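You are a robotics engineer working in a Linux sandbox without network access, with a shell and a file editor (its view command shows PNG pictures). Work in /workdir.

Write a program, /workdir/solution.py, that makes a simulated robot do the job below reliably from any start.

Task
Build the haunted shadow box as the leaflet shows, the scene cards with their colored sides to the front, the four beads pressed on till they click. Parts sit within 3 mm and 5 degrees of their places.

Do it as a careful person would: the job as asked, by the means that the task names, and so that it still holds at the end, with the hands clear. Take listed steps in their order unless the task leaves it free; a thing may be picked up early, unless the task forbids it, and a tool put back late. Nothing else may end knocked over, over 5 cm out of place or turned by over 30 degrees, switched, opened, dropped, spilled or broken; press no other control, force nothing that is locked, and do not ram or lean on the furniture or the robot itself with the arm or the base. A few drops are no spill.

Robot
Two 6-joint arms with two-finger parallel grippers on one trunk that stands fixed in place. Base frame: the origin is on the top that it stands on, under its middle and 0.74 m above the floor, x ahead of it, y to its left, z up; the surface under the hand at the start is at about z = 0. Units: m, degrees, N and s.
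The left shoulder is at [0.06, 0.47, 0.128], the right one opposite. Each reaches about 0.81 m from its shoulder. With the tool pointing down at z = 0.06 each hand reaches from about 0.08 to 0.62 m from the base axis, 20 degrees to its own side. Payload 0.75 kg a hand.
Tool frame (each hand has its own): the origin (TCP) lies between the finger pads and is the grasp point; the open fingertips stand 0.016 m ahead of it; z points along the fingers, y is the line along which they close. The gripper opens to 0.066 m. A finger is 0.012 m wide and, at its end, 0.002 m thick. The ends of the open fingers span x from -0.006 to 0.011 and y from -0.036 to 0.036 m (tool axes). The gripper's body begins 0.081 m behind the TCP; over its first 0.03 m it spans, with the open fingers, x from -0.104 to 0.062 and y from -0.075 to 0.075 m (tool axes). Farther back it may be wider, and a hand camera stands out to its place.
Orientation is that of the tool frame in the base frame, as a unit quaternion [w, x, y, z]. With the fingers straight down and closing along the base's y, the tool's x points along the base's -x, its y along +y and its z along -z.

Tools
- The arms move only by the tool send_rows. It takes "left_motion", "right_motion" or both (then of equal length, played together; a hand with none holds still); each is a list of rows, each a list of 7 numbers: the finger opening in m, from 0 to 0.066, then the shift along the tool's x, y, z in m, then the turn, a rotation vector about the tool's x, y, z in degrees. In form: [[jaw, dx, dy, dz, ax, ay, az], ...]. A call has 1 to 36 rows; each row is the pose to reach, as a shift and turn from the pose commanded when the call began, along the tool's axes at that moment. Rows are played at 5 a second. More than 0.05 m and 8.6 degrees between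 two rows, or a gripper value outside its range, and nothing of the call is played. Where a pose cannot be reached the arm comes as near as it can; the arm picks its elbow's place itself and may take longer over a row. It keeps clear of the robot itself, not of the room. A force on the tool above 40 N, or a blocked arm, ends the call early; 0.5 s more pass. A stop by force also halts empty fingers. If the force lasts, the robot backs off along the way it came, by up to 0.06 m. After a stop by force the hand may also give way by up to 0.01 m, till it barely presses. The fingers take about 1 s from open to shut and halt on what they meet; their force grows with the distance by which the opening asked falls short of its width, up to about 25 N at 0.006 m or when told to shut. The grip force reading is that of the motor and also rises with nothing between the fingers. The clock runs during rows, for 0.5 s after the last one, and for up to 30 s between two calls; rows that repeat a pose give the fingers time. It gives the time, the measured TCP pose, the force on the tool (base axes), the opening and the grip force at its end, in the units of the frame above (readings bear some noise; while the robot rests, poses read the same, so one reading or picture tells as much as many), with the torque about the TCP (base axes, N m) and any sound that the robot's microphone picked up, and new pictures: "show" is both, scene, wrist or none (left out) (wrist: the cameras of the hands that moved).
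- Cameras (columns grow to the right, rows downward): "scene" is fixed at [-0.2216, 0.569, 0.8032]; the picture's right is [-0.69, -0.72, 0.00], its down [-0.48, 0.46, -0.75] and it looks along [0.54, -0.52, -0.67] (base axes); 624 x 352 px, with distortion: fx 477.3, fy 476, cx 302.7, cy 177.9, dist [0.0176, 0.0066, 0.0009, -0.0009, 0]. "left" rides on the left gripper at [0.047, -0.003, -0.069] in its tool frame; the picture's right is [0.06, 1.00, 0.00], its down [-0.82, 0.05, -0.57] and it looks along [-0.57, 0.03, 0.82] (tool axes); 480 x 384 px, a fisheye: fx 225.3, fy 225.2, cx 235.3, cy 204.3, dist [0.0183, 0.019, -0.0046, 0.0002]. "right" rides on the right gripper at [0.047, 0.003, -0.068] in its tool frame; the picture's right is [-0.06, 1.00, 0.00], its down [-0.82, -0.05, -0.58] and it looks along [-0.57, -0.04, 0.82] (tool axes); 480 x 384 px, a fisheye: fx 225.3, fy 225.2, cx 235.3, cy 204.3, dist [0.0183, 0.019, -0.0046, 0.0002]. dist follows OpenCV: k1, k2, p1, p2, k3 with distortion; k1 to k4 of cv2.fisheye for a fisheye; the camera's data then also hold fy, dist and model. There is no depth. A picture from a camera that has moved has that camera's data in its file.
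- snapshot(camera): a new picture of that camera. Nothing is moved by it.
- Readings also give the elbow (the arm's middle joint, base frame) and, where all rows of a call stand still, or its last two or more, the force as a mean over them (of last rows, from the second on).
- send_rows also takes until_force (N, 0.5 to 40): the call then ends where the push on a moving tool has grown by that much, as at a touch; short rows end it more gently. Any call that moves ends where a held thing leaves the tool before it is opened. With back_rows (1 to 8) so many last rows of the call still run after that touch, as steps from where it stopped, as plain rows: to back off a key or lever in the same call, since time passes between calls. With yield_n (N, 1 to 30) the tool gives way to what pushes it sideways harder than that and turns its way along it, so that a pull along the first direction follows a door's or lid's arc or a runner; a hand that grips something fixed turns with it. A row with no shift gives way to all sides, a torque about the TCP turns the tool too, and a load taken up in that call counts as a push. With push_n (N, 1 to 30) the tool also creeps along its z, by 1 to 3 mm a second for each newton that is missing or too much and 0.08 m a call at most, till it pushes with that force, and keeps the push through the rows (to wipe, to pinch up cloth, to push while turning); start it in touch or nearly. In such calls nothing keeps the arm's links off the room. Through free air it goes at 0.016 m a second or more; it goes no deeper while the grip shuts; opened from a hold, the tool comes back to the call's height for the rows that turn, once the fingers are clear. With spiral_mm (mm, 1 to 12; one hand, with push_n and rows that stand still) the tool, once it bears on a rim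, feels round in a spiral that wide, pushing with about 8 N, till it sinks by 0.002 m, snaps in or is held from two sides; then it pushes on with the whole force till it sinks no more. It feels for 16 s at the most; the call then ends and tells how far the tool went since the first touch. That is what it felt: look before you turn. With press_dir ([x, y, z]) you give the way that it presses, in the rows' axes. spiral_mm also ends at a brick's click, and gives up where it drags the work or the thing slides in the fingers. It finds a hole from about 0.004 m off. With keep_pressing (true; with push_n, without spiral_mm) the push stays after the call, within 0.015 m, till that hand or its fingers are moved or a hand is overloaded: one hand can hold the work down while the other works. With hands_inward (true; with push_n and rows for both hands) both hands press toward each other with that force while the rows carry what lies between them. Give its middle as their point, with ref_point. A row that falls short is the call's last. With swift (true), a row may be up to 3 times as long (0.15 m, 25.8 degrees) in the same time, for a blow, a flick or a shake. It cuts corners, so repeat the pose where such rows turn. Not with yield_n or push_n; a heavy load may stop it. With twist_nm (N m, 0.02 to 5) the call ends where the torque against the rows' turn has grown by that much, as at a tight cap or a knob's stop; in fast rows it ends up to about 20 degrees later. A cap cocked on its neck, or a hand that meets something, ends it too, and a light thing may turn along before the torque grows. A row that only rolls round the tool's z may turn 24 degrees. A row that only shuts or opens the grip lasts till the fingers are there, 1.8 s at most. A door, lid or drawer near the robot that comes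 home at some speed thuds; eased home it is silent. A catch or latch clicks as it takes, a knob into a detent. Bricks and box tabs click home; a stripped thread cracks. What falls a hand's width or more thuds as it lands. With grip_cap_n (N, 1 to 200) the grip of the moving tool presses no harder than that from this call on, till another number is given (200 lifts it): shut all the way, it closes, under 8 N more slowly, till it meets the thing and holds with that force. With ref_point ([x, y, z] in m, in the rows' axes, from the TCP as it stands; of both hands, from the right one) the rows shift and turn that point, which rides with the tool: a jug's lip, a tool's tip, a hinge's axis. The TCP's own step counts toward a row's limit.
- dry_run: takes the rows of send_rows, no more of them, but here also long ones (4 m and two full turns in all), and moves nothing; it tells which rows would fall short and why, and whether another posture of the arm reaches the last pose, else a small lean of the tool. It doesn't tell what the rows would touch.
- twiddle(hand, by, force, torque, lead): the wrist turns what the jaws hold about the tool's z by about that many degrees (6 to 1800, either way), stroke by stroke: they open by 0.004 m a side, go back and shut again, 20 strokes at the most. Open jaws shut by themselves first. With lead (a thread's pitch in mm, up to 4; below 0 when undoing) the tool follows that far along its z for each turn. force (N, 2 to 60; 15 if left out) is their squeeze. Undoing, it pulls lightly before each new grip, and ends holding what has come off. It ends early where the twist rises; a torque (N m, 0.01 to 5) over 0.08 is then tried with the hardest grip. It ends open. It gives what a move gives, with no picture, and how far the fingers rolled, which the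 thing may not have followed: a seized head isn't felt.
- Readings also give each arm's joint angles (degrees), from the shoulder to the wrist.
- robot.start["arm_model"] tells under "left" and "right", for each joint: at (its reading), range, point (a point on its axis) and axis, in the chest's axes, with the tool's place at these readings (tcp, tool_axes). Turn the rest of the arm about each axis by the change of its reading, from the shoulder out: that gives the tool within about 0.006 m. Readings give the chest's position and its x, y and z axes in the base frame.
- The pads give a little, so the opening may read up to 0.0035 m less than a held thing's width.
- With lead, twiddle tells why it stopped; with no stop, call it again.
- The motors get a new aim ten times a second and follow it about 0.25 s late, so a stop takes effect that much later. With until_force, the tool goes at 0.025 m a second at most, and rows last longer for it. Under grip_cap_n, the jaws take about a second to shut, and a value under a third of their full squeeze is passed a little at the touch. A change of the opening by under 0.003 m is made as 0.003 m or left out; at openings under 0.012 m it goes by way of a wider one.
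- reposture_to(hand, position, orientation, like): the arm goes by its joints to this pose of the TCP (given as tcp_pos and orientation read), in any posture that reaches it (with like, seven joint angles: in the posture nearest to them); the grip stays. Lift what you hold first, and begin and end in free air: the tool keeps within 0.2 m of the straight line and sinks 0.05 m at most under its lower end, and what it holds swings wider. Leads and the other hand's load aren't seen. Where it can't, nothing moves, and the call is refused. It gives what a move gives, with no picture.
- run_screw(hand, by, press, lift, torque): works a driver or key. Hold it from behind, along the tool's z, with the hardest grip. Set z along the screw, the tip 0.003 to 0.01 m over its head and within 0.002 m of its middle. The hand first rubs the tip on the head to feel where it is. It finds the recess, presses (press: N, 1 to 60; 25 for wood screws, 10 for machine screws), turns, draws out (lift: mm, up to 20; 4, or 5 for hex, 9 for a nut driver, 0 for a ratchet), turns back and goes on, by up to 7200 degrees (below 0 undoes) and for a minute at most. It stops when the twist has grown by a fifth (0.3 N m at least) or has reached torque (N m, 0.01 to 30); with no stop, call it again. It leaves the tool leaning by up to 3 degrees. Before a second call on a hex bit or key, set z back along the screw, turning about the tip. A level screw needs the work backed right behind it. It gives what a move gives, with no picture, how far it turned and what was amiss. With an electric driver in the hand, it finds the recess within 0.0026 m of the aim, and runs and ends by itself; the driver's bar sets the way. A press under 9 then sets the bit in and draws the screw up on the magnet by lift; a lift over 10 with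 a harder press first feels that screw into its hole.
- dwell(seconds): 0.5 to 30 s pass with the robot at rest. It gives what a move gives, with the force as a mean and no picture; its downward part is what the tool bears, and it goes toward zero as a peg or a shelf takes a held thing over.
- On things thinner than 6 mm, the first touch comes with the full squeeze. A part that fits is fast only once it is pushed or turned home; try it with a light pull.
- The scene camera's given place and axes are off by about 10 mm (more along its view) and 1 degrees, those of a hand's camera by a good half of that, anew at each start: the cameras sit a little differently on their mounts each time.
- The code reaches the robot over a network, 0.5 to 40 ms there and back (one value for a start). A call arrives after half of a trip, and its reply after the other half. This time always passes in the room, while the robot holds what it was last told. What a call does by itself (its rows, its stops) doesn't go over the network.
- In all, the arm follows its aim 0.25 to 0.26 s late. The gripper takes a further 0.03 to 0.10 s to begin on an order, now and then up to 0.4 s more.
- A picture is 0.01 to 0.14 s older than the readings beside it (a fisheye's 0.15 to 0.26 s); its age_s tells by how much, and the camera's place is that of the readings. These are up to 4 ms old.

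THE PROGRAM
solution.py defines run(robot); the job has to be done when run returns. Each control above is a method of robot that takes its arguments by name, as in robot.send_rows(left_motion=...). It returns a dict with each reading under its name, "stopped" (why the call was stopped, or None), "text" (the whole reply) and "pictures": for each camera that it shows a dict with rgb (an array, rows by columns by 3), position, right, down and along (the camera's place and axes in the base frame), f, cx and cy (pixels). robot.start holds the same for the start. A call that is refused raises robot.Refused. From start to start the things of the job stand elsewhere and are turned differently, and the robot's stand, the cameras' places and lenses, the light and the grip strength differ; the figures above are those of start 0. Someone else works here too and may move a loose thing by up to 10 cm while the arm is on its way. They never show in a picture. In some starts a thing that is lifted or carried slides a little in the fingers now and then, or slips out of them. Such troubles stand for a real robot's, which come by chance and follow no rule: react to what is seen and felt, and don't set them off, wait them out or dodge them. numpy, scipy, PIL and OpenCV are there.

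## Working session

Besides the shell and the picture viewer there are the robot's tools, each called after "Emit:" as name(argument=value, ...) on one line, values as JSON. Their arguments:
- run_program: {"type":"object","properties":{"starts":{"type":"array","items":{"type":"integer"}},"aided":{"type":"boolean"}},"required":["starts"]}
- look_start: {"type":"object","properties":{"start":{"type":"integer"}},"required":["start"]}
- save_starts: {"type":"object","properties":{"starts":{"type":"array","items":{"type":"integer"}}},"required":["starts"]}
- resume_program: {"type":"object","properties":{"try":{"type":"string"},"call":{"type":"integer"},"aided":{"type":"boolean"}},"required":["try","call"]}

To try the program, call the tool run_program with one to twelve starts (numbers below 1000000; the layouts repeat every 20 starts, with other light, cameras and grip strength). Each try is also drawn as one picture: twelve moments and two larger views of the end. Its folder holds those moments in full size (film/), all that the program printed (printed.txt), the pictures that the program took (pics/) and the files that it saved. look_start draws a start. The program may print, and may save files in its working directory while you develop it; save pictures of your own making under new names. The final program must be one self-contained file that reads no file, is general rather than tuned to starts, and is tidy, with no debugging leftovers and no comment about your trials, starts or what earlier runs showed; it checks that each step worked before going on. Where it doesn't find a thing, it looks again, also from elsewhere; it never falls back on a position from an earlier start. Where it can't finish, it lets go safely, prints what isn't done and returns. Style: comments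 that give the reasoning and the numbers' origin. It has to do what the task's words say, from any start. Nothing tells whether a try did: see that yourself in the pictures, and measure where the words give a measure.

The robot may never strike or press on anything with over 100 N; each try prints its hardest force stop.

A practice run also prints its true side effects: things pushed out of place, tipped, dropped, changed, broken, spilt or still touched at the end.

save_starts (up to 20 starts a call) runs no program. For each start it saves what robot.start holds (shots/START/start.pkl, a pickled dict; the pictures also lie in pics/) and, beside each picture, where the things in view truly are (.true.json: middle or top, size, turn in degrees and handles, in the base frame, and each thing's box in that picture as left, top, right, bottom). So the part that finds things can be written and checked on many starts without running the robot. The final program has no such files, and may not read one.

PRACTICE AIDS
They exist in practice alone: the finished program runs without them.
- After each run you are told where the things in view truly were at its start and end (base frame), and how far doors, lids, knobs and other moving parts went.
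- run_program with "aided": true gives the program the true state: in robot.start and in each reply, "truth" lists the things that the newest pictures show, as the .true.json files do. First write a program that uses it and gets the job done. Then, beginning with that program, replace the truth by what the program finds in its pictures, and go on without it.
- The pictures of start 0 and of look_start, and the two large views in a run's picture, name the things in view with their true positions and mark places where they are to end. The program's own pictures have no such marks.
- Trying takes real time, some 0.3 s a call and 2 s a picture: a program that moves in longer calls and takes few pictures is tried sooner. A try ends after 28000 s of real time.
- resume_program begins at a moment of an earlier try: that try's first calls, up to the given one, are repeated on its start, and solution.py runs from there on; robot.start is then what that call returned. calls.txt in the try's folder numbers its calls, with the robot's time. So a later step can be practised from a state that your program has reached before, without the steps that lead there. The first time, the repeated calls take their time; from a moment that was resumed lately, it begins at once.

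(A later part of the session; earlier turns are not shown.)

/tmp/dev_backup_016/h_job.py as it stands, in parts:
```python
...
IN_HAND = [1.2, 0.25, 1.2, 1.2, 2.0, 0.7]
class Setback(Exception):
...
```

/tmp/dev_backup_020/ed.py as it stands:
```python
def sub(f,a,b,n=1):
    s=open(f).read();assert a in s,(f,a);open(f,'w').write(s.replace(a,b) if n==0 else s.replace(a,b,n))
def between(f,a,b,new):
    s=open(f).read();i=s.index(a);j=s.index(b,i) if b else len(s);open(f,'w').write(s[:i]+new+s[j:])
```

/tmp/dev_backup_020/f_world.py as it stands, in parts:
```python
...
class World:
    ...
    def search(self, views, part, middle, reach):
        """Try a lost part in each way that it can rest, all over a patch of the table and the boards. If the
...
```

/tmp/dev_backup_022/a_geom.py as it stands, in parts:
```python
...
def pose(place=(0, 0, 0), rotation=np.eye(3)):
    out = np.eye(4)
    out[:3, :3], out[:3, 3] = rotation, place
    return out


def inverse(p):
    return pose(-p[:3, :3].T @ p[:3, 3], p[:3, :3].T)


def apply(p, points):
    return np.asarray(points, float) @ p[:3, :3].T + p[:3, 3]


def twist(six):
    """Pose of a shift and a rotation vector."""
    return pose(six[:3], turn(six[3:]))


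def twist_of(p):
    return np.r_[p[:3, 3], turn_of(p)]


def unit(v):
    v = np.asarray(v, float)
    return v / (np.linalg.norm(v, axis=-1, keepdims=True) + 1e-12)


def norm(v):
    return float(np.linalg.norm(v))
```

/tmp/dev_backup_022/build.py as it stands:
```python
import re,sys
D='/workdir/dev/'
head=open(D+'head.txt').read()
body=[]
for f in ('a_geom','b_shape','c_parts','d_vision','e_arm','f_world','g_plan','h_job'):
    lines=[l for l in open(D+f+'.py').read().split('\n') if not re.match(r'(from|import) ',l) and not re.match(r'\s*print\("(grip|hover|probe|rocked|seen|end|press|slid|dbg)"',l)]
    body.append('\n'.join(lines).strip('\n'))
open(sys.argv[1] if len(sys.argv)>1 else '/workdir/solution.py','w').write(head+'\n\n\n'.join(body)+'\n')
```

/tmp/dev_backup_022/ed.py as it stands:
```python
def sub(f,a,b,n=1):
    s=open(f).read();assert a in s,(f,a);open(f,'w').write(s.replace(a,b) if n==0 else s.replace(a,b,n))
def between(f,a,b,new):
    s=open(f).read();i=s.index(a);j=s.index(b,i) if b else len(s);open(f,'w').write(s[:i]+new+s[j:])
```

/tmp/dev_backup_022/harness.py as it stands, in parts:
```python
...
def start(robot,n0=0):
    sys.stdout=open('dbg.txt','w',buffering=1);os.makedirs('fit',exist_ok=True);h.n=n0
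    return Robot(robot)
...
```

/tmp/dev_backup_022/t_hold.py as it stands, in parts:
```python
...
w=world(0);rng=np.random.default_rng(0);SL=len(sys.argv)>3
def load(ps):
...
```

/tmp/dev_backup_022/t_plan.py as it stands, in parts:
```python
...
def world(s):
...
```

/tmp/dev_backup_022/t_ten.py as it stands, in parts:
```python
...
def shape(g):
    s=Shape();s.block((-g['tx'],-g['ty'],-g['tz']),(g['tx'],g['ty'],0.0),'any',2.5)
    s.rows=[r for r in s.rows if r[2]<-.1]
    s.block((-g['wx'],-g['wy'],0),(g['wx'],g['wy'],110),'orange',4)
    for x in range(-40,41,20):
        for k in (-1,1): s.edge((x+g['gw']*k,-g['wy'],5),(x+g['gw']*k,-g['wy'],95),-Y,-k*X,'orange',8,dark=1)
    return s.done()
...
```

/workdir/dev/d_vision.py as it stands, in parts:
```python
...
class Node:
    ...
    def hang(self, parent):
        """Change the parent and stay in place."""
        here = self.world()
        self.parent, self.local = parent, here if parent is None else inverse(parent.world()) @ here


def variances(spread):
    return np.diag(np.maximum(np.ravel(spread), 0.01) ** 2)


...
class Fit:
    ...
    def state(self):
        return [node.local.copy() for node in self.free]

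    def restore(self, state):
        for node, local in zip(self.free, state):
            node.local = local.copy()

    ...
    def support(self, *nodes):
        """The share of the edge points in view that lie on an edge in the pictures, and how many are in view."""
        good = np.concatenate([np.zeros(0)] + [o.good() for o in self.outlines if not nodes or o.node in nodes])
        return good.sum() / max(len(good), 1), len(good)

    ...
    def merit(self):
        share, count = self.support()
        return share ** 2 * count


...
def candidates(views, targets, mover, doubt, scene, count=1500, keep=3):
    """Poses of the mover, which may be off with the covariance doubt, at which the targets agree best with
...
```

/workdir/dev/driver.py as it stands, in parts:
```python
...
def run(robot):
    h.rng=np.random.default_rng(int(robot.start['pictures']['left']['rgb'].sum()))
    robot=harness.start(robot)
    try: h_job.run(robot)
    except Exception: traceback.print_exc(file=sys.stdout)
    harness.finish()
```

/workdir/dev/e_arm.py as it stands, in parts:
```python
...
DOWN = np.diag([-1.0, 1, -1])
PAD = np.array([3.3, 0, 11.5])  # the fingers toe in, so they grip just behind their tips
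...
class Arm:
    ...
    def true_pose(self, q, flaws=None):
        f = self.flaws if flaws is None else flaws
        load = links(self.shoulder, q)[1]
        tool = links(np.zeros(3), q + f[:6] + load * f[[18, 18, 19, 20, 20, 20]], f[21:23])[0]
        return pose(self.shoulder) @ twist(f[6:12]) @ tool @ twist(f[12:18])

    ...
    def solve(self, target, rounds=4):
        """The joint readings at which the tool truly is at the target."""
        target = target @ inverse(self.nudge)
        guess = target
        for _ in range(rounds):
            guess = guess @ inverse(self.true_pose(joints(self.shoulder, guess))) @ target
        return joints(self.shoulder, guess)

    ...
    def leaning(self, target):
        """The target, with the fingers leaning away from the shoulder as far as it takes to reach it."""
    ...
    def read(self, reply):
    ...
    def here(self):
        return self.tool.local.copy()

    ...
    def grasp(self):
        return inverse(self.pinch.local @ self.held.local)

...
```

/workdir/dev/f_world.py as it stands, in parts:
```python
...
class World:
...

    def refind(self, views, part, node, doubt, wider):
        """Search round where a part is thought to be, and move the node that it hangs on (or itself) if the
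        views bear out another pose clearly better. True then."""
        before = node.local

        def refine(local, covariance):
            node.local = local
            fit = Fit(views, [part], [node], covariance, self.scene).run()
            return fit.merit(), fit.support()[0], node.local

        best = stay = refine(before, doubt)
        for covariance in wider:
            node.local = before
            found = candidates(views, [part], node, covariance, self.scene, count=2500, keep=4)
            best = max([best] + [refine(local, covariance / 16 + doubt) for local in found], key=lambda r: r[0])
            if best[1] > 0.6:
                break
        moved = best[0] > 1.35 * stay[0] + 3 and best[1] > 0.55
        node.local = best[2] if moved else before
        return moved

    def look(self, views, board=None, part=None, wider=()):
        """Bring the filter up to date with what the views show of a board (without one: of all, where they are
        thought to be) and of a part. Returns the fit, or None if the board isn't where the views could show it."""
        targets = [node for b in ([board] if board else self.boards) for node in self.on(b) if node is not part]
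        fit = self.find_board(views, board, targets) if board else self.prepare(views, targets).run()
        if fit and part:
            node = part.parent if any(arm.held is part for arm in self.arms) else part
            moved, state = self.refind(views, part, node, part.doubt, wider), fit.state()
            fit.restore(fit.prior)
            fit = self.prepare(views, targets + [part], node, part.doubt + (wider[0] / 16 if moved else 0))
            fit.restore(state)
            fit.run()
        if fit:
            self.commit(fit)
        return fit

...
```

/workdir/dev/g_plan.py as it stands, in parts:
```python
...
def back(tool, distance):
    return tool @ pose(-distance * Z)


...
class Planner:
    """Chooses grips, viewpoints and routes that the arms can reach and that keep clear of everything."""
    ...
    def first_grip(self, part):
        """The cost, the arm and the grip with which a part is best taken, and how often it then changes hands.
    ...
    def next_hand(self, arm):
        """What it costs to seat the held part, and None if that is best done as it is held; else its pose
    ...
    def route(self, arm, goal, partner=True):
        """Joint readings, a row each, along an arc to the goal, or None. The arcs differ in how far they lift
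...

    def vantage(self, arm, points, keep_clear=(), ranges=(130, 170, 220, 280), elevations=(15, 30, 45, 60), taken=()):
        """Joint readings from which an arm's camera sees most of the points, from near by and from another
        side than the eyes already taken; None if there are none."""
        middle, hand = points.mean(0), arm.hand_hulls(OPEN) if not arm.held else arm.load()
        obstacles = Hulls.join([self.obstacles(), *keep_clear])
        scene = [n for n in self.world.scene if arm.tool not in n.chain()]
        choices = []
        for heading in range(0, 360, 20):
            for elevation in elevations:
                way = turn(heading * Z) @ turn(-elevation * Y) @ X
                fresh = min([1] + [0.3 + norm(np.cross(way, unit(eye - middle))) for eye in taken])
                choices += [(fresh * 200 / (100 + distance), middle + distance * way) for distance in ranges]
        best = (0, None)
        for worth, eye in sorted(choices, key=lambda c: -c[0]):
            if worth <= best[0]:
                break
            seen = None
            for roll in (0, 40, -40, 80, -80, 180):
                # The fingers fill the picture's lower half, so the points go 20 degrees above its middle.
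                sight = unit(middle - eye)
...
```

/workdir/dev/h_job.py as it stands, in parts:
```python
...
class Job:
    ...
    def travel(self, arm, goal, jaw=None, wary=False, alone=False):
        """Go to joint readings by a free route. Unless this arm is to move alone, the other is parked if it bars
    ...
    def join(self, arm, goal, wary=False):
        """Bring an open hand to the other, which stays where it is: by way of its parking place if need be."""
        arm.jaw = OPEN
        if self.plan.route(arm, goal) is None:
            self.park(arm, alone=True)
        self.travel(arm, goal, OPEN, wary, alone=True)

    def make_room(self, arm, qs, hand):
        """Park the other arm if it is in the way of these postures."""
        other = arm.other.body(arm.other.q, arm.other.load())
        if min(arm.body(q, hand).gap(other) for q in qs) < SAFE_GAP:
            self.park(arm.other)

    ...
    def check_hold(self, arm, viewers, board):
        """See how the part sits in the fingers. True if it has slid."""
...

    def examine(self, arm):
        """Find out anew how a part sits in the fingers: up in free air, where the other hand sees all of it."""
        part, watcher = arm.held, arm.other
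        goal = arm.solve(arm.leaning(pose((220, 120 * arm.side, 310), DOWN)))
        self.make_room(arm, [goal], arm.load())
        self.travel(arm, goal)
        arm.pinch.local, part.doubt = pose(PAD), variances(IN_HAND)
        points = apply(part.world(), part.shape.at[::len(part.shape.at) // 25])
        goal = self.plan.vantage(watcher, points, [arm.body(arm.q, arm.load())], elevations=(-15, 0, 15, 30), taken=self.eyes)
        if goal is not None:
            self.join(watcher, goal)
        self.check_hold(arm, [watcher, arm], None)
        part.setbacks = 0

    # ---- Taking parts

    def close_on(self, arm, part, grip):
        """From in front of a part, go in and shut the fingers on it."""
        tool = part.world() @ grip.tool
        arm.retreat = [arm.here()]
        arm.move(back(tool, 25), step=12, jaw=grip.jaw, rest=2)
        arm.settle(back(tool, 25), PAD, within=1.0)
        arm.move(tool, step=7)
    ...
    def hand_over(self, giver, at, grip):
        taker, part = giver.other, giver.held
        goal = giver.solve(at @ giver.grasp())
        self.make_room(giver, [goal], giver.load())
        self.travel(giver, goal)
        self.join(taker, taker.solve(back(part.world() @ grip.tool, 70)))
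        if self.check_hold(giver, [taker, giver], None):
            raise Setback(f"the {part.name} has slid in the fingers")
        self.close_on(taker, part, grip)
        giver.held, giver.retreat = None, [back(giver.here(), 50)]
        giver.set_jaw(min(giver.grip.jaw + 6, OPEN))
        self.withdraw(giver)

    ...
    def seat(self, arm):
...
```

View /workdir/runs/024_start51/film.png

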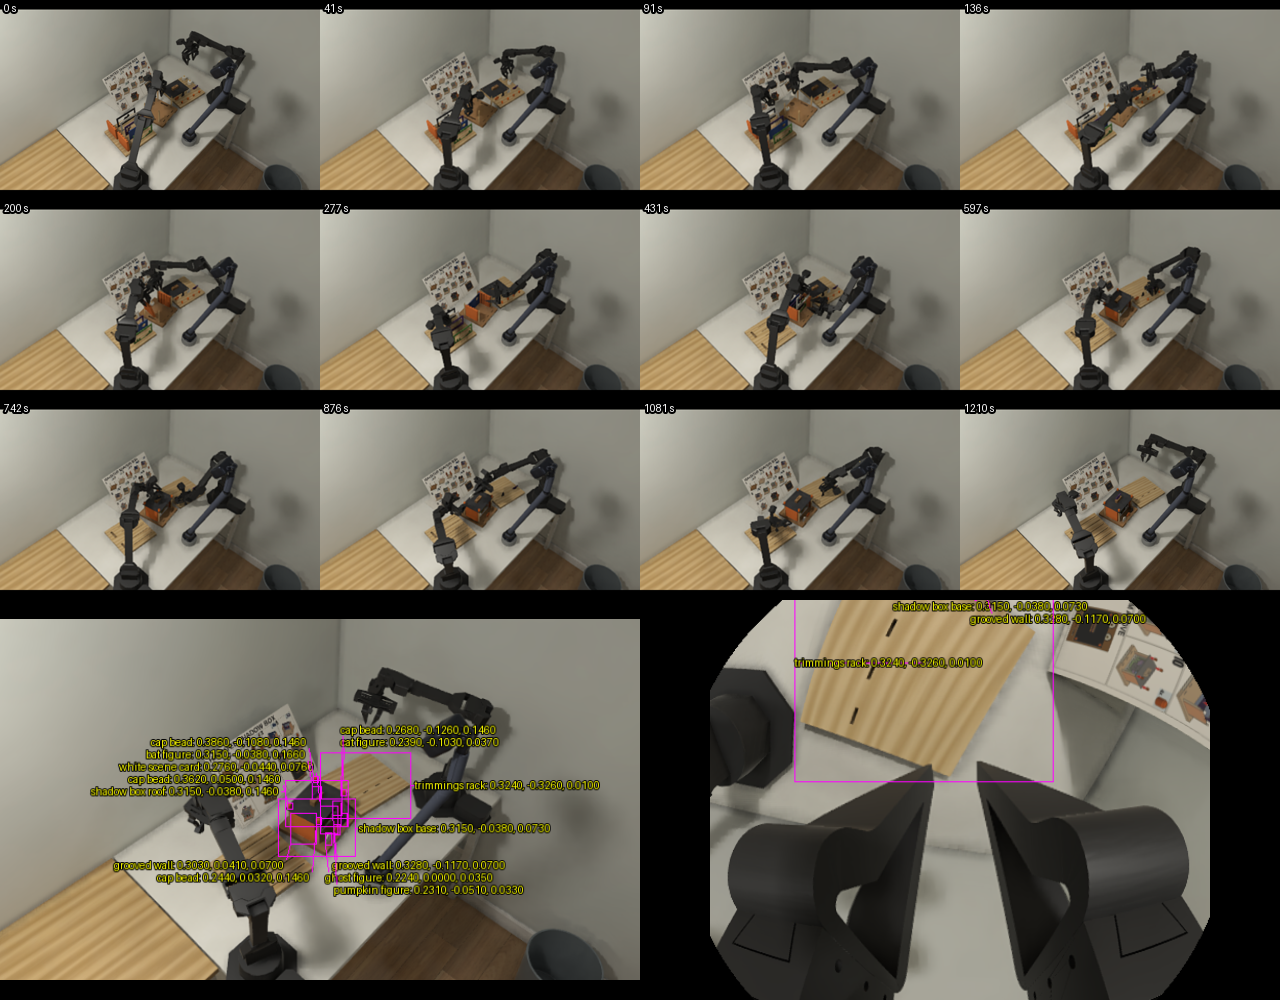

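```bash
cd /workdir; awk '/===== ghost/,/===== cat/' runs/024_start51/dbg.txt | grep -v "^      \(palm\|base\|tray\|rack\)" | cut -c1-170 | grep -v "rows [0-9] at" | sed 's/candle:[^ ]* //g; s/wall:[^ ]* //g; s/[a-z]* card:[^ ]* //g; s/bead:[^ ]* //g' | head -90
```

```text
===== ghost
STEP pick ghost [533] pic 159  
  [534] t=854.4 right rows 23 at [ 270.4 -340.3  103.9] err [ 0.03  0.99 -0.79] rot 0.22 F [ 0.3 -0.2  2.5] jaw 65.7 
  [535] fit pics [159] tray:0.94/53 cat:1.00/20 bat:1.00/17 ghost:0.81/59
       ghost [ 0.47 -0.14  0.    0.   -0.57 -0.03] +- [0.31 0.96 0.2  0.5  0.51 0.49]
grip ghost 2.9 4.0 33.2
STEP hand_over right [539] pic 160  
  [540] t=868.4 right rows 24 at [271.8  38.5 293.4] err [ 1.85 -0.38  1.68] rot 0.29 F [-0.2 -0.9  1.4] jaw 2.9 
  [542] t=876.9 left rows 36 at [270.9 149.4 301.5] err [-0.97 -0.48 -1.84] rot 0.23 F [0.6 0.1 2.1] jaw 65.9 
  [544] fit pics [160, 161] roof:0.93/102 tray:0.73/15 ghost:0.88/40
       pinch [ 0.39  0.02  0.28  0.09 -0.02 -0.01] +- [1.01 0.17 1.63 0.4  2.49 0.55]
slid [ 1.46 -0.17  1.1  -0.86 -4.89  0.29]
ghost: the ghost has slid in the fingers
STEP hand_over right [545] pic 162  
  [546] t=884.6 right rows 22 at [265.  -21.6 293.9] err [ 0.73 -0.33 -0.91] rot 0.61 F [2.9 3.7 0.6] jaw 2.9 
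  [547] t=889.8 left rows 22 at [298.2  86.5 268.1] err [0.18 1.17 0.64] rot 0.07 F [-4.2  3.2  0.9] jaw 65.9 
  [549] fit pics [162, 163] base:0.70/60 roof:0.95/79 pumpkin:0.89/9 rack:0.57/56 tray:1.00/2
       pinch [ 0.28  0.06  0.33  0.31  0.51 -0.01] +- [1.15 0.16 1.83 0.37 2.77 0.46]
slid [-1.29  0.35 -2.48  1.55  8.52 -1.01]
ghost: the ghost has slid in the fingers
STEP examine right [550] pic 164  
  [551] t=897.4 right rows 21 at [ 219.5 -120.3  309.3] err [-0.37 -0.29 -0.46] rot 0.09 F [-1.6 -5.2 -4.1] jaw 2.9 
  [552] t=900.9 left rows 11 at [231.1 -23.4 305.8] err [0.69 0.74 1.36] rot 0.36 F [ 0.5  0.3 -3.2] jaw 65.9 
  [554] fit pics [164, 165] base:0.93/86 roof:0.91/32 pumpkin:1.00/26 rack:0.71/45 tray:0.96/72 cat:0.99/72 bat:0.83/95 ghost:0.78/6
       palm [ 0.52 -0.01  0.15  0.04  0.17 -0.17] +- [1.67 0.45 1.8  0.06 0.21 0.06]
       pinch [-0.35 -0.02 -0.09  0.12  0.09  0.06] +- [0.35 0.14 0.39 0.44 0.63 0.5 ]
slid [-0.35 -0.02 -0.09  0.12  0.09  0.06]
STEP hand_over right [554] pic 166  
  [555] t=907.6 left rows 20 at [346.4 368.2 283.2] err [ 0.09  0.86 -0.4 ] rot 0.2 F [-0.8 -0.2 -2.5] jaw 65.9 
  [556] t=913.8 right rows 27 at [269.8  39.3 290.2] err [-0.21  0.47 -1.21] rot 0.11 F [3.5 4.3 0.5] jaw 2.9 
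  [557] t=917.7 left rows 16 at [270.2 150.5 300.3] err [0.3  0.1  0.55] rot 0.25 F [ 3.3 -1.8  0.7] jaw 65.9 
  [559] fit pics [166, 167] roof:0.93/102 tray:0.50/12 ghost:0.62/45
       pinch [ 0.25 -0.    0.05  0.01 -0.11 -0.13] +- [1.11 0.14 1.33 0.33 1.92 0.54]
slid [ 7.68 -0.12  6.42 -0.93 -3.18  1.59]
ghost: the ghost has slid in the fingers
STEP hand_over right [560] pic 168  
  [561] t=925.4 right rows 22 at [265.9 -24.3 291.6] err [ 0.01  0.25 -2.3 ] rot 0.59 F [ 2.4  3.3 -1.4] jaw 2.9 
  [562] t=930.8 left rows 23 at [295.6  90.  266.8] err [0.72 0.64 0.39] rot 0.22 F [-4.5  2.7  0.4] jaw 65.9 
  [564] fit pics [168, 169] base:0.80/60 roof:0.96/98 pumpkin:0.67/6 rack:0.56/59 tray:1.00/2
       pinch [ 0.73  0.01 -0.04  0.01  0.41  0.05] +- [1.04 0.15 1.55 0.47 2.27 0.62]
slid [-5.6   0.17 -7.95 -1.1   5.98 -1.62]
ghost: the ghost has slid in the fingers
STEP examine right [565] pic 170  
  [566] t=938.4 right rows 21 at [ 220.  -120.2  308.1] err [ 0.07 -0.12 -1.77] rot 0.08 F [-1.5 -4.9 -3.8] jaw 2.9 
  [567] t=941.9 left rows 11 at [231.7 -24.  304.6] err [0.92 0.28 1.28] rot 0.33 F [ 0.6  0.7 -2.6] jaw 65.9 
  [569] fit pics [170, 171] base:0.93/87 roof:0.88/32 pumpkin:1.00/26 rack:0.67/46 tray:0.96/72 cat:0.99/72 bat:0.84/93 ghost:0.82/6
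       palm [ 0.27  0.01  0.09  0.    0.08 -0.1 ] +- [1.67 0.45 1.8  0.06 0.21 0.06]
       pinch [ 0.06  0.01 -0.31 -0.02  0.63  0.01] +- [0.33 0.16 0.39 0.48 0.61 0.55]
slid [ 0.06  0.01 -0.31 -0.02  0.63  0.01]
STEP hand_over right [569] pic 172  
  [571] t=952.6 right rows 36 at [270.3 -80.4 295.6] err [0.28 0.55 3.95] rot 0.39 F [-0.5  0.7  2.8] jaw 2.9 
  [572] t=956.4 left rows 15 at [269.5  29.3 306.8] err [-0.59 -1.09  1.45] rot 0.13 F [-0.7 -0.4  1.5] jaw 65.9 
  [574] fit pics [172, 173] rack:0.29/7 tray:1.00/37 bat:0.84/31 ghost:0.64/44
slid [ 7.74  0.06  6.78 -0.86 -4.51  1.86]
ghost: the ghost has slid in the fingers
STEP hand_over right [575] pic 174  
  [576] t=963.2 left rows 17 at [346.8 366.7 283.3] err [ 0.31 -0.52 -0.4 ] rot 0.17 F [ 0.6  0.4 -3. ] jaw 65.9 
  [577] t=968.4 right rows 22 at [266.4 -24.8 295. ] err [ 0.4  -0.16  1.29] rot 0.41 F [-1.9 -3.7  0.2] jaw 2.9 
  [578] t=974.6 left rows 27 at [295.1  89.3 271.7] err [-0.72  0.31  0.55] rot 0.34 F [ 1.  -0.3  1.3] jaw 65.9 
  [580] fit pics [174, 175] base:0.79/57 roof:0.97/93 pumpkin:0.88/8 rack:0.58/59 tray:1.00/2
slid [-5.23 -0.13 -0.94 -0.37  3.91 -1.19]
ghost: the ghost has slid in the fingers
STEP examine right [581] pic 176  
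  [582] t=982.2 right rows 21 at [ 221.3 -121.   309.8] err [ 1.28 -0.98 -0.08] rot 0.26 F [-2.4 -5.6 -4.9] jaw 2.9 
  [583] t=985.6 left rows 11 at [232.4 -25.7 306. ] err [ 0.21 -0.68  1.09] rot 0.2 F [ 0.9  1.  -1.7] jaw 65.9 
  [585] fit pics [176, 177] base:0.92/86 roof:0.94/34 pumpkin:1.00/26 rack:0.65/46 tray:0.93/73 cat:0.99/72 bat:0.77/94 ghost:0.75/6
       pinch [ 0.91 -0.02 -0.4  -0.14  0.76  0.15] +- [0.34 0.13 0.38 0.46 0.65 0.45]
slid [ 0.91 -0.02 -0.4  -0.14  0.76  0.15]
STEP hand_over right [585] pic 178  
  [587] t=996.1 right rows 36 at [272.3 -81.2 294.6] err [ 2.16 -0.4   2.68] rot 0.69 F [ 0.3 -0.6  2.2] jaw 2.9 
  [588] t=999.8 left rows 15 at [272.8  29.  303.7] err [-0.51 -0.21  0.23] rot 0.12 F [-0.5  0.2  1.7] jaw 65.9 
  [590] fit pics [178, 179] rack:0.22/9 tray:1.00/38 bat:0.84/32 ghost:0.75/44
       pinch [ 0.37 -0.    0.06  0.04 -0.18 -0.22] +- [1.12 0.13 1.32 0.31 1.93 0.5 ]
slid [ 7.45 -0.01  7.91 -0.72 -5.63  1.45]
ghost: the ghost has slid in the fingers
STEP hand_over right [591] pic 180  
  [592] t=1006.3 left rows 17 at [346.6 366.9 283.7] err [ 0.19 -0.34  0.01] rot 0.33 F [-0.2  0.3 -3.1] jaw 65.9 
  [593] t=1011.5 right rows 22 at [266.2 -24.  293.8] err [ 0.    1.08 -0.  ] rot 0.45 F [-2.5 -4.5 -1.5] jaw 2.9 
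  [594] t=1017.6 left rows 27 at [295.7  90.6 269.7] err [-0.01  0.24  0.84] rot 0.18 F [ 0.5 -0.2  1.6] jaw 65.9 
  [596] fit pics [180, 181] base:0.75/61 roof:0.96/90 pumpkin:1.00/8 rack:0.58/59 tray:1.00/2
       pinch [-0.3   0.08 -0.02  0.1   0.16  0.02] +- [1.11 0.13 1.36 0.36 2.03 0.53]
slid [-0.3   0.08 -0.02  0.1   0.16  0.02]
grip ghost 2.9 4.0 33.2
STEP hand_over left [601] pic 182  
  [603] t=1033.5 right rows 19 at [274.8 -33.8 301.3] err [-0.13  0.52 -0.87] rot 0.3 F [-3.9 -3.  -1.1] jaw 65.9 
  [605] fit pics [182, 183] base:0.98/81 roof:0.80/44 pumpkin:1.00/17 rack:0.35/40 tray:1.00/32 cat:0.00/5 bat:0.82/38
       pinch [-0.6  -0.04  0.03 -0.06  1.01 -0.03] +- [1.   0.21 1.4  0.46 1.65 0.55]
slid [-2.67 -0.12  5.49 -0.8  -9.15 -0.56]
ghost: the ghost has slid in the fingers
STEP hand_over left [606] pic 184  
```

```bash
cd /workdir/runs/024_start51/fit; python3 -c "
import cv2,numpy as np,glob
ims=[]
for i in (160,161,162,163,164,165,166,167,180,181,182,183):
    f=glob.glob('%03d_*'%i)[0];im=cv2.imread(f);s=im.shape[1]/480;im=cv2.resize(im[int(40*s):int(280*s),int(120*s):int(360*s)],(330,330));cv2.putText(im,f,(5,15),0,.5,(0,255,255),1);ims.append(im)
cv2.imwrite('/workdir/v/a.png',np.vstack([np.hstack(ims[i:i+4]) for i in (0,4,8)]))"
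```

```text
(no output)
```

View /workdir/v/a.png

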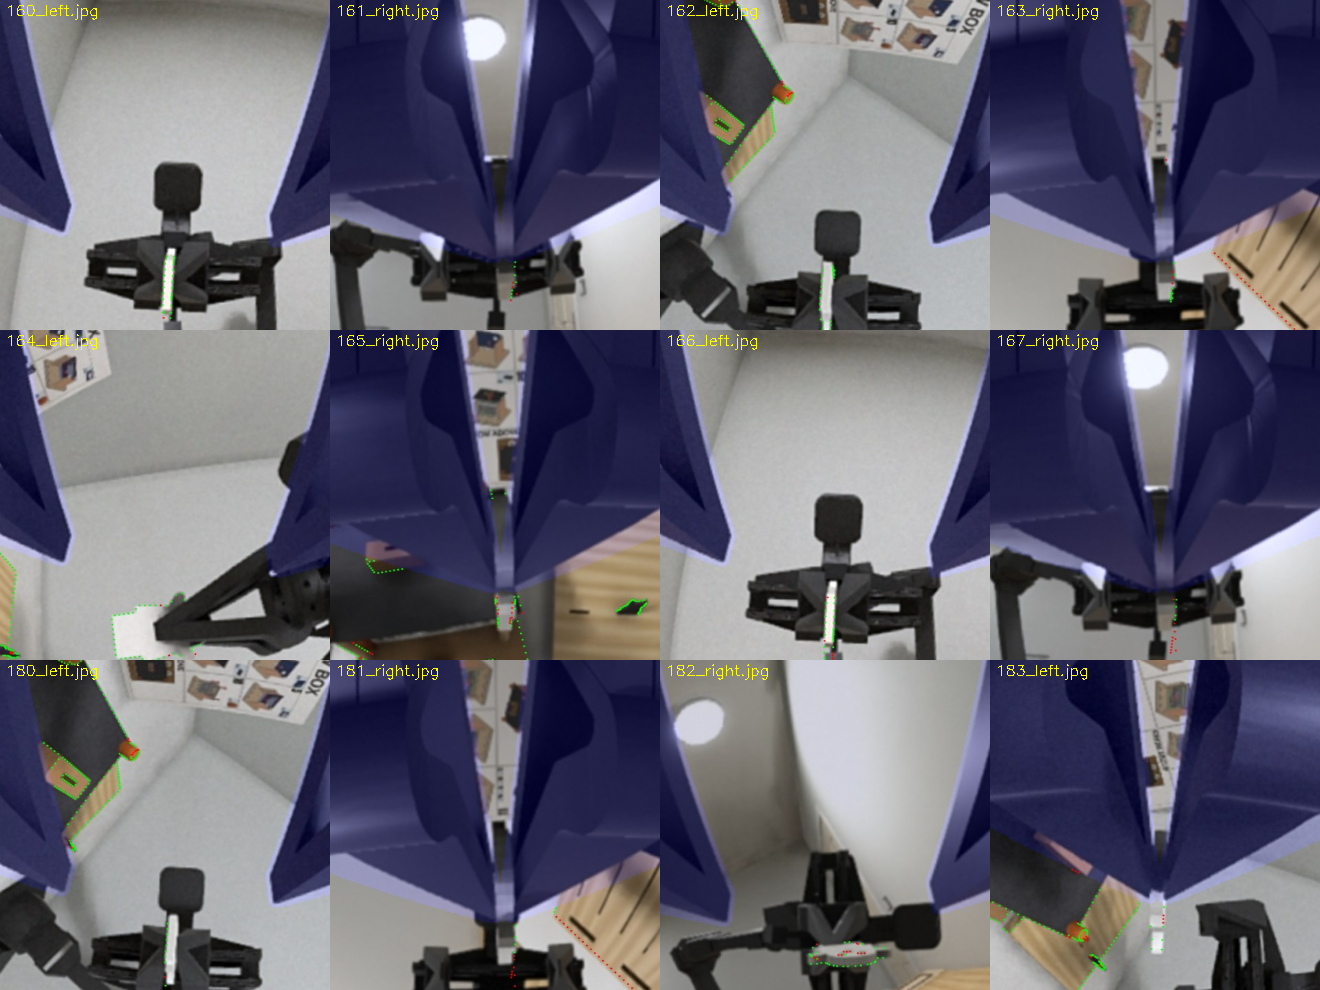

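```bash
cd /workdir/dev; cat > t_hold2.py <<'E'
"""replay first hold checks after each grip with the checkpoint's filter. t_hold2.py 'glob' 'names' slide(0/1) [verbose]"""
import pickle,glob,sys,re,multiprocessing as mp
sys.argv+=['']*5;A=sys.argv[:];del sys.argv[3:]
from t_hold import *
import h_job
def job(d):
    out=[];rng=np.random.default_rng(1)
    L=pickle.load(open(d+'/log.pkl','rb'));T=open(d+'/dbg.txt').read()
    for k,sec in re.findall(r'checkpoint (\d+) call \d+\n(.*?)(?=checkpoint|\Z)',T,re.S):
        part=w.parts[int(k)]
        if not any(n in part.name for n in A[2].split(',')): continue
        S=pickle.load(open(f'{d}/cp_{k}.pkl','rb'))
        for g in re.split(r'\ngrip ',sec)[1:]:
            width=float(g.split('\n')[0].split()[-2]);m=re.search(r'fit pics (\[[\d, ]*\])[^\n]*\n(?:      [^\n]*\n)*slid \[([^\]]*)\]',g)
            if not m: continue
            kind='over' if 'STEP hand_over' in g[:m.start()] else 'gate'
            ps=[L[i] for i in eval(m[1])];slid=np.array(m[2].split(),float)
            if len(ps)<2: continue
            for rep in range(3 if A[3]=='1' else 1):
                vs=load(ps);arm=vs[-1].arm
                arm.pinch.local=pose(PAD)@twist(slid);part.hang(arm.pinch);arm.held=part;arm.pinch.local=pose(PAD)
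                for p in w.parts:
                    if p is not part: p.hang(min(w.boards,key=lambda b:norm(b.local[:3,3]-p.local[:3,3])))
                w.doubt=S['doubt'].copy()
                for b,l in zip(w.boards,S['boards']):
                    if kind=='over': b.local=l
                for a,s in zip(w.arms,S['arms']): a.flaws=s['flaws'].copy()
                for v,p in zip(vs,ps): v.arm.q=p['q'];v.arm.opening=p['opening']
                swivel=np.array([0,.3,0,3,1,1])*(isinstance(part,Figure) and width>5)
                class G: pass
                arm.grip=G();arm.grip.swivel=swivel;part.doubt=variances(IN_HAND+swivel)
                if A[3]=='1':
                    a=rng.uniform(0,6.3);arm.pinch.local=pose(PAD)@twist(np.r_[5*np.cos(a),0,5*np.sin(a),0,rng.normal()*6,0])
                J=Job.__new__(Job);J.world=w;J.recover=lambda:None;J.find_board=lambda b:None;w.views=lambda *a:vs
                h_job.print=lambda *a:None
                try: J.check_hold(arm,[v.arm for v in vs],w.base if kind=='gate' else None);e=twist_of(inverse(pose(PAD))@arm.pinch.local)
                except Setback as s: e=np.full(6,99.)
                out.append((part.name.split()[-1],kind,width>5,d[-7:],m[1],slid,e))
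    return out
if __name__=='__main__':
    with mp.Pool(2) as p: R=sum(p.map(job,sorted(glob.glob('../runs/'+A[1])),1),[])
    for key in sorted({r[:3] for r in R}):
        E=np.array([r[-1] for r in R if r[:3]==key]);n=np.linalg.norm(E,axis=1)
        print(key,len(E),'over 4:',(n>4).sum(),'over 8:',(n>8).sum(),'lost',(n>200).sum(),'median',np.median(n).round(1))
    if A[4]:
        for r in R:
            if norm(r[-1])>4 or norm(r[-2])>4: print(*r)
E
OMP_NUM_THREADS=1 python3 t_hold2.py '024_*' 'card,wall,ghost,cat,pumpkin,bat' 0 v
```

```text
('bat', 'gate', False) 10 over 4: 0 over 8: 0 lost 0 median 0.8
('bat', 'gate', True) 2 over 4: 0 over 8: 0 lost 0 median 1.4
('bat', 'over', False) 6 over 4: 0 over 8: 0 lost 0 median 0.7
('card', 'gate', False) 61 over 4: 4 over 8: 0 lost 0 median 0.7
('cat', 'gate', True) 12 over 4: 0 over 8: 0 lost 0 median 1.3
('ghost', 'gate', True) 12 over 4: 1 over 8: 0 lost 0 median 1.6
('ghost', 'over', False) 20 over 4: 6 over 8: 3 lost 0 median 1.1
('pumpkin', 'gate', True) 13 over 4: 1 over 8: 0 lost 0 median 1.4
('pumpkin', 'over', False) 5 over 4: 0 over 8: 0 lost 0 median 0.7
('wall', 'gate', True) 24 over 4: 0 over 8: 0 lost 0 median 0.7
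('wall', 'over', True) 12 over 4: 1 over 8: 1 lost 0 median 0.5
card gate False start44 [82, 83] [ 2.   0.1  4.5 -0.6  2.8 -0.4] [ 2.   0.1  4.5 -0.6  2.8 -0.4]
card gate False start47 [62, 63] [-1.4 -0.1  6.2  0.5 -2.7 -0.2] [-1.4 -0.1  6.2  0.5 -2.7 -0.2]
ghost over False start48 [144, 145] [ 0.6  0.2 -3.5  0.4 -2.3 -0.5] [ 0.8  0.3 -3.8  0.6 -2.2 -0.5]
ghost over False start48 [152, 153] [-0.9  0.1  0.6  1.1 -9.8  0.4] [ -0.8   0.1   0.4   1.  -10.2   0.4]
card gate False start49 [83, 84] [-3.3 -0.   6.1  1.1  0.1 -0.2] [-3.3 -0.   6.   1.1  0.1 -0.2]
ghost over False start50 [144, 145] [ 0.9  0.3 -1.8 -0.1 -3.5 -0.9] [ 0.9  0.3 -1.8 -0.2 -3.5 -0.9]
pumpkin gate True start51 [143, 144] [-1.4 -0.3 -1.2  5.  -1.6 -2.9] [-1.3 -0.3 -1.3  4.9 -1.8 -2.9]
ghost over False start51 [160, 161] [ 1.5 -0.2  1.1 -0.9 -4.9  0.3] [ 1.5 -0.2  1.2 -0.9 -5.   0.3]
ghost over False start51 [182, 183] [-2.7 -0.1  5.5 -0.8 -9.2 -0.6] [-5.5  0.2  6.1 -0.2 -4.7  0. ]
wall over True start52 [30, 31] [  5.6  -0.   14.2  -0.  -12.2  -0. ] [  5.6  -0.1  14.3   0.  -12.2  -0. ]
card gate False start53 [82, 83] [ 0.6  0.2  5.   0.1  1.9 -0.1] [ 0.7  0.3  5.   0.1  2.  -0.1]
ghost gate True start53 [160, 161] [-0.7  0.6 -2.  -3.6 -0.1  0.9] [-0.7  0.6 -2.  -3.7 -0.1  0.9]
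ghost over False start55 [146, 147] [ 0.4  0.1 -0.1 -0.4 -0.1  0. ] [ 10.1  -0.    8.   -0.1 -13.5   0.1]
```

```bash
cd /workdir/dev; (OMP_NUM_THREADS=1 python3 t_hold2.py '024_*' 'ghost,pumpkin,bat,cat' 1) ; cp f_world.py /tmp/f_world_024.py; python3 - <<'E'
from ed import *
between('f_world.py','    def refind(','    def look(','''    def refind(self, fit, part, node, wider):
        """Search round where a part is thought to be, and move the node that it hangs on (or itself) if the
        views bear out another pose clearly better. True then. The hands stay as free as the fit has left them,
        or else their error would pass for the part's."""
        before, hands = node.local, fit.state()

        def refine(local, covariance):
            node.local = local
            trial = Fit(fit.views, [part], fit.free[:2] + [node], block_diag(fit.covariance[:12, :12], covariance), self.scene).run()
            result = trial.merit(), trial.support()[0], node.local
            fit.restore(hands)
            return result

        best = stay = refine(before, part.doubt)
        for covariance in wider:
            node.local = before
            found = candidates(fit.views, [part], node, covariance, self.scene, count=2500, keep=4)
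            best = max([best] + [refine(local, covariance / 16 + part.doubt) for local in found], key=lambda r: r[0])
            if best[1] > 0.6:
                break
        moved = best[0] > 1.35 * stay[0] + 3 and best[1] > 0.55
        node.local = best[2] if moved else before
        return moved

''')
sub('f_world.py','self.refind(views, part, node, part.doubt, wider)','self.refind(fit, part, node, wider)')
E
echo NEW; OMP_NUM_THREADS=1 python3 t_hold2.py '024_*' 'card,wall,ghost,cat,pumpkin,bat' 0 v;  OMP_NUM_THREADS=1 python3 t_hold2.py '024_*' 'ghost,pumpkin,bat,cat' 1
```

```text
('bat', 'gate', False) 30 over 4: 0 over 8: 0 lost 0 median 0.9
('bat', 'gate', True) 6 over 4: 0 over 8: 0 lost 0 median 1.1
('bat', 'over', False) 18 over 4: 17 over 8: 5 lost 0 median 6.2
('cat', 'gate', True) 36 over 4: 16 over 8: 3 lost 0 median 3.3
('ghost', 'gate', True) 36 over 4: 7 over 8: 3 lost 3 median 2.6
('ghost', 'over', False) 60 over 4: 36 over 8: 9 lost 0 median 5.0
('pumpkin', 'gate', True) 39 over 4: 4 over 8: 1 lost 0 median 1.6
('pumpkin', 'over', False) 15 over 4: 6 over 8: 1 lost 0 median 1.6
NEW
('bat', 'gate', False) 10 over 4: 0 over 8: 0 lost 0 median 0.8
('bat', 'gate', True) 2 over 4: 0 over 8: 0 lost 0 median 1.4
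('bat', 'over', False) 6 over 4: 0 over 8: 0 lost 0 median 0.7
('card', 'gate', False) 61 over 4: 4 over 8: 0 lost 0 median 0.7
('cat', 'gate', True) 12 over 4: 0 over 8: 0 lost 0 median 1.3
('ghost', 'gate', True) 12 over 4: 1 over 8: 0 lost 0 median 1.6
('ghost', 'over', False) 20 over 4: 6 over 8: 3 lost 0 median 1.1
('pumpkin', 'gate', True) 13 over 4: 1 over 8: 0 lost 0 median 1.4
('pumpkin', 'over', False) 5 over 4: 0 over 8: 0 lost 0 median 0.7
('wall', 'gate', True) 24 over 4: 0 over 8: 0 lost 0 median 0.7
('wall', 'over', True) 12 over 4: 1 over 8: 1 lost 0 median 0.5
card gate False start44 [82, 83] [ 2.   0.1  4.5 -0.6  2.8 -0.4] [ 2.   0.1  4.5 -0.6  2.8 -0.4]
card gate False start47 [62, 63] [-1.4 -0.1  6.2  0.5 -2.7 -0.2] [-1.4 -0.1  6.2  0.5 -2.7 -0.2]
ghost over False start48 [144, 145] [ 0.6  0.2 -3.5  0.4 -2.3 -0.5] [ 0.6  0.2 -3.3  0.4 -2.3 -0.4]
ghost over False start48 [152, 153] [-0.9  0.1  0.6  1.1 -9.8  0.4] [ -0.8   0.1   0.6   1.  -10.    0.4]
card gate False start49 [83, 84] [-3.3 -0.   6.1  1.1  0.1 -0.2] [-3.3 -0.   6.   1.1  0.1 -0.2]
ghost over False start50 [144, 145] [ 0.9  0.3 -1.8 -0.1 -3.5 -0.9] [ 0.9  0.3 -1.8 -0.1 -3.4 -1. ]
pumpkin gate True start51 [143, 144] [-1.4 -0.3 -1.2  5.  -1.6 -2.9] [-1.3 -0.3 -1.3  4.9 -1.8 -2.9]
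ghost over False start51 [160, 161] [ 1.5 -0.2  1.1 -0.9 -4.9  0.3] [ 0.1 -0.1  4.1 -0.8 -2.2 -0.4]
ghost over False start51 [182, 183] [-2.7 -0.1  5.5 -0.8 -9.2 -0.6] [-5.5  0.2  6.1 -0.2 -4.8  0. ]
wall over True start52 [30, 31] [  5.6  -0.   14.2  -0.  -12.2  -0. ] [  5.6  -0.   14.2   0.  -12.2  -0. ]
card gate False start53 [82, 83] [ 0.6  0.2  5.   0.1  1.9 -0.1] [ 0.7  0.3  5.   0.1  1.9 -0.1]
ghost gate True start53 [160, 161] [-0.7  0.6 -2.  -3.6 -0.1  0.9] [-0.7  0.6 -2.  -3.7 -0.1  0.9]
ghost over False start55 [146, 147] [ 0.4  0.1 -0.1 -0.4 -0.1  0. ] [ 10.1  -0.    8.   -0.1 -13.6   0.1]
('bat', 'gate', False) 30 over 4: 0 over 8: 0 lost 0 median 0.9
('bat', 'gate', True) 6 over 4: 0 over 8: 0 lost 0 median 1.1
('bat', 'over', False) 18 over 4: 17 over 8: 5 lost 0 median 6.2
('cat', 'gate', True) 36 over 4: 19 over 8: 5 lost 0 median 4.1
('ghost', 'gate', True) 36 over 4: 7 over 8: 3 lost 3 median 2.6
('ghost', 'over', False) 60 over 4: 37 over 8: 7 lost 0 median 5.1
('pumpkin', 'gate', True) 39 over 4: 3 over 8: 1 lost 0 median 1.6
('pumpkin', 'over', False) 15 over 4: 6 over 8: 1 lost 0 median 1.6
```

```bash
cd /workdir/dev; cp /tmp/f_world_024.py f_world.py; python3 build.py /tmp/solution_024.py; cp -r /workdir/dev /tmp/dev_backup_024; python3 - <<'E'
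from ed import *
between('h_job.py','    def examine(','    # ---- Taking parts','''    def look_across(self, arm):
        """Check a hold with the other hand's camera. A part slides between the pads, so that shows best from
        the side of one of them. True if it has slid."""
        part, watcher = arm.held, arm.other
        points = apply(part.world(), part.shape.at[::len(part.shape.at) // 25])
        goal = self.plan.vantage(watcher, points, [arm.body(arm.q, arm.load())], elevations=range(-30, 76, 15), along=arm.here()[:3, 1])
        if goal is not None:
            self.join(watcher, goal)
        return self.check_hold(arm, [watcher, arm], None)

    def examine(self, arm):
        """Find out anew how a part sits in the fingers: up in free air, where the other hand sees all of it."""
        goal = arm.solve(arm.leaning(pose((220, 120 * arm.side, 310), DOWN)))
        self.make_room(arm, [goal], arm.load())
        self.travel(arm, goal)
        arm.pinch.local, arm.held.doubt = pose(PAD), variances(IN_HAND)
        self.look_across(arm)
        arm.held.setbacks = 0

''')
sub('h_job.py','''        self.join(taker, taker.solve(back(part.world() @ grip.tool, 70)))
        if self.check_hold(giver, [taker, giver], None):
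            raise Setback(f"the {part.name} has slid in the fingers")
''','''        if self.look_across(giver):
            raise Setback(f"the {part.name} has slid in the fingers")
        self.join(taker, taker.solve(back(part.world() @ grip.tool, 70)))
        self.look([taker, giver], None, part)
''')
sub('g_plan.py','''elevations=(15, 30, 45, 60), taken=()):
        """Joint readings from which an arm's camera sees most of the points, from near by and from another
        side than the eyes already taken; None if there are none."""''','''elevations=(15, 30, 45, 60), taken=(), along=None):
        """Joint readings from which an arm's camera sees most of the points: from near by, from another side
        than the eyes already taken, and along a line if one is given. None if there are none."""''')
sub('g_plan.py','''                choices += [(fresh''','''                fresh *= 1 if along is None else min(0.2 + abs(way @ along), 1)
                choices += [(fresh''')
E
cat t_plan.py
```

```text
import pickle,time,sys,json,glob
from g_plan import *
np.set_printoptions(precision=1,suppress=True,linewidth=200)
class Fake: pass
def world(s):
    r=Fake();r.start=pickle.load(open(f'../shots/{s}/start.pkl','rb'));w=World(r)
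    for a in w.arms:
        p=r.start['pictures'][a.name];a.camera.local=inverse(links(a.shoulder,a.q)[0])@pose(1000*np.array(p['position']),Rotation.from_matrix(np.array([p['right'],p['down'],p['along']],float).T).as_matrix())
    T=json.load(open(glob.glob(f'../shots/{s}/**/*scene.true.json',recursive=True)[0]))['things']
    g=lambda n:[pose([t['centre'][0]*1000,t['centre'][1]*1000,0],turn(Z*(t['yaw']+90))) for t in T if n in t['name']][0]
    w.base.local=g('base');w.rack.local=g('purple')@pose((0,35,0));w.tray.local=g('roof')@pose((-51,-34,0))
    w.room=Hulls.join([room_hulls(),leaflet_hulls(w.rack.local[0,3]+150)])
    return w
def show(g):
    if g is None: return None
    R=g.tool[:3,:3];return f'pad{apply(g.tool,PAD)} z{R[:,2]*10} x{R[:,0]*10}'
if __name__=='__main__':
  for s in eval(sys.argv[1]):
    w=world(s);P=Planner(w);print('start',s,twist_of(w.base.local)[[0,1,5]])
    for part in w.parts:
        if len(sys.argv)<3 or any(k in part.name for k in sys.argv[2].split(',')):
          t=time.time();c,arm,g,how=P.first_grip(part)
          if len(sys.argv)>2 or c>10.5 : print(f'  {part.name:12s} {how} {c:5.1f}',arm and arm.name,show(g),f'{time.time()-t:.1f}s',flush=True)
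        part.parent,part.local=w.base,part.seat.copy()
```

```bash
cd /workdir/dev; cat > t_x4.py <<'E'
from t_plan import *
import multiprocessing as mp
def job(s):
    w=world(s);P=Planner(w);out=[]
    for a in w.arms: a.q=np.array([-20*a.side,-14,95,0,90,0.]);a.tool.local=a.true_pose(a.q)
    for part in w.parts:
        if isinstance(part,(Wall,Figure)):
            c,arm,g,how=P.first_grip(part)
            while how:
                arm.held,arm.grip,arm.opening=part,g,g.width;part.parent,part.local=arm.pinch,inverse(g.tool@pose(PAD))
                c,ch=P.next_hand(arm)
                if not ch: break
                at,g2=ch;arm.q=arm.solve(at@arm.grasp());arm.tool.local=arm.true_pose(arm.q);t=arm.other;t.opening=t.jaw=66
                t.q=np.array([-20*t.side,-14,95,0,90,0.]);t.tool.local=t.true_pose(t.q)
                pts=apply(part.world(),part.shape.at[::len(part.shape.at)//25]);t0=time.time()
                q=P.vantage(t,pts,[arm.body(arm.q,arm.load())],elevations=range(-30,76,15),along=arm.here()[:3,1])
                if q is None: out.append(f'{part.name} NONE')
                else:
                    eye=apply(t.true_pose(q),t.camera.local[:3,3]);r1=P.route(t,q);t.q=q;t.tool.local=t.true_pose(q);q2=t.solve(back(part.world()@g2.tool,70));r2=P.route(t,q2)
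                    out.append(f'{part.name} d{norm(eye-pts.mean(0)):.0f} c{abs(unit(eye-pts.mean(0))@arm.here()[:3,1]):.2f} r{None if r1 is None else len(r1)},{None if r2 is None else len(r2)} {time.time()-t0:.0f}s')
                arm.held=None;arm,g=t,g2
            for a in w.arms: a.held=None
        part.parent,part.local=w.base,part.seat.copy()
    return f'{s}: '+' | '.join(out)
with mp.Pool(2) as p:
    for o in p.imap(job,range(0,20)): print(o,flush=True)
E
OMP_NUM_THREADS=1 timeout 570 python3 t_x4.py
```

```text
0: wall NONE | ghost d130 c0.77 r21,13 1s | ghost d130 c0.84 r14,18 1s | cat d130 c0.74 r14,21 1s | cat d130 c0.88 r14,21 1s
1: wall NONE | ghost d130 c0.77 r21,13 1s | ghost d130 c0.84 r14,18 1s | cat d130 c0.74 r14,21 1s | cat d130 c0.88 r14,21 1s
2: wall NONE | ghost d130 c0.74 r17,24 1s | ghost d130 c0.86 r14,22 1s
3: wall NONE | pumpkin d130 c0.74 r17,21 1s | pumpkin d130 c0.87 r14,22 1s | ghost d130 c0.77 r21,13 1s | ghost d130 c0.87 r14,21 1s | bat d130 c0.77 r20,37 1s | bat d130 c0.94 r19,40 1s
4: wall NONE
5: wall NONE | ghost d130 c0.74 r17,24 1s | ghost d130 c0.77 r19,12 1s
6: wall NONE | pumpkin d130 c0.74 r17,21 1s | pumpkin d130 c0.87 r14,22 1s | ghost d130 c0.77 r21,13 1s | ghost d130 c0.84 r14,18 1s
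7: wall NONE | ghost d130 c0.77 r21,13 1s | ghost d130 c0.87 r14,21 1s
8: wall NONE | ghost d130 c0.77 r21,13 1s | ghost d130 c0.84 r14,18 1s | bat d130 c0.77 r20,37 1s | bat d130 c0.94 r19,40 1s
9: wall NONE | ghost d130 c0.77 r21,13 1s | ghost d130 c0.84 r14,18 1s | bat d130 c0.77 r20,37 1s | bat d130 c0.94 r19,40 1s
10: wall NONE | ghost d130 c0.77 r21,13 1s | ghost d130 c0.84 r14,18 1s
11: wall NONE | ghost d130 c0.77 r21,13 1s | ghost d130 c0.84 r14,18 1s | bat d130 c0.77 r20,37 1s | bat d130 c0.94 r26,42 2s
12: wall NONE
13: wall NONE | pumpkin d130 c0.74 r17,21 1s | pumpkin d130 c0.87 r14,22 1s | ghost d130 c0.77 r21,13 1s | ghost d130 c0.87 r14,21 1s
14: wall NONE | ghost d130 c0.77 r21,13 1s | ghost d130 c0.84 r14,18 1s | cat d130 c0.74 r14,21 1s | cat d130 c0.88 r14,21 1s
15: wall NONE | ghost d130 c0.77 r21,13 1s | ghost d130 c0.84 r14,18 1s
16: wall NONE | ghost d130 c0.77 r21,13 1s | ghost d130 c0.84 r14,18 1s
17: wall NONE | ghost d130 c0.77 r21,13 1s | ghost d130 c0.84 r14,18 1s | bat d130 c0.77 r20,37 1s | bat d130 c0.94 r19,40 1s
18: wall NONE
19: wall NONE | ghost d130 c0.77 r21,13 1s | ghost d130 c0.84 r14,18 1s | cat d130 c0.74 r14,21 1s | cat d130 c0.88 r14,21 1s
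```

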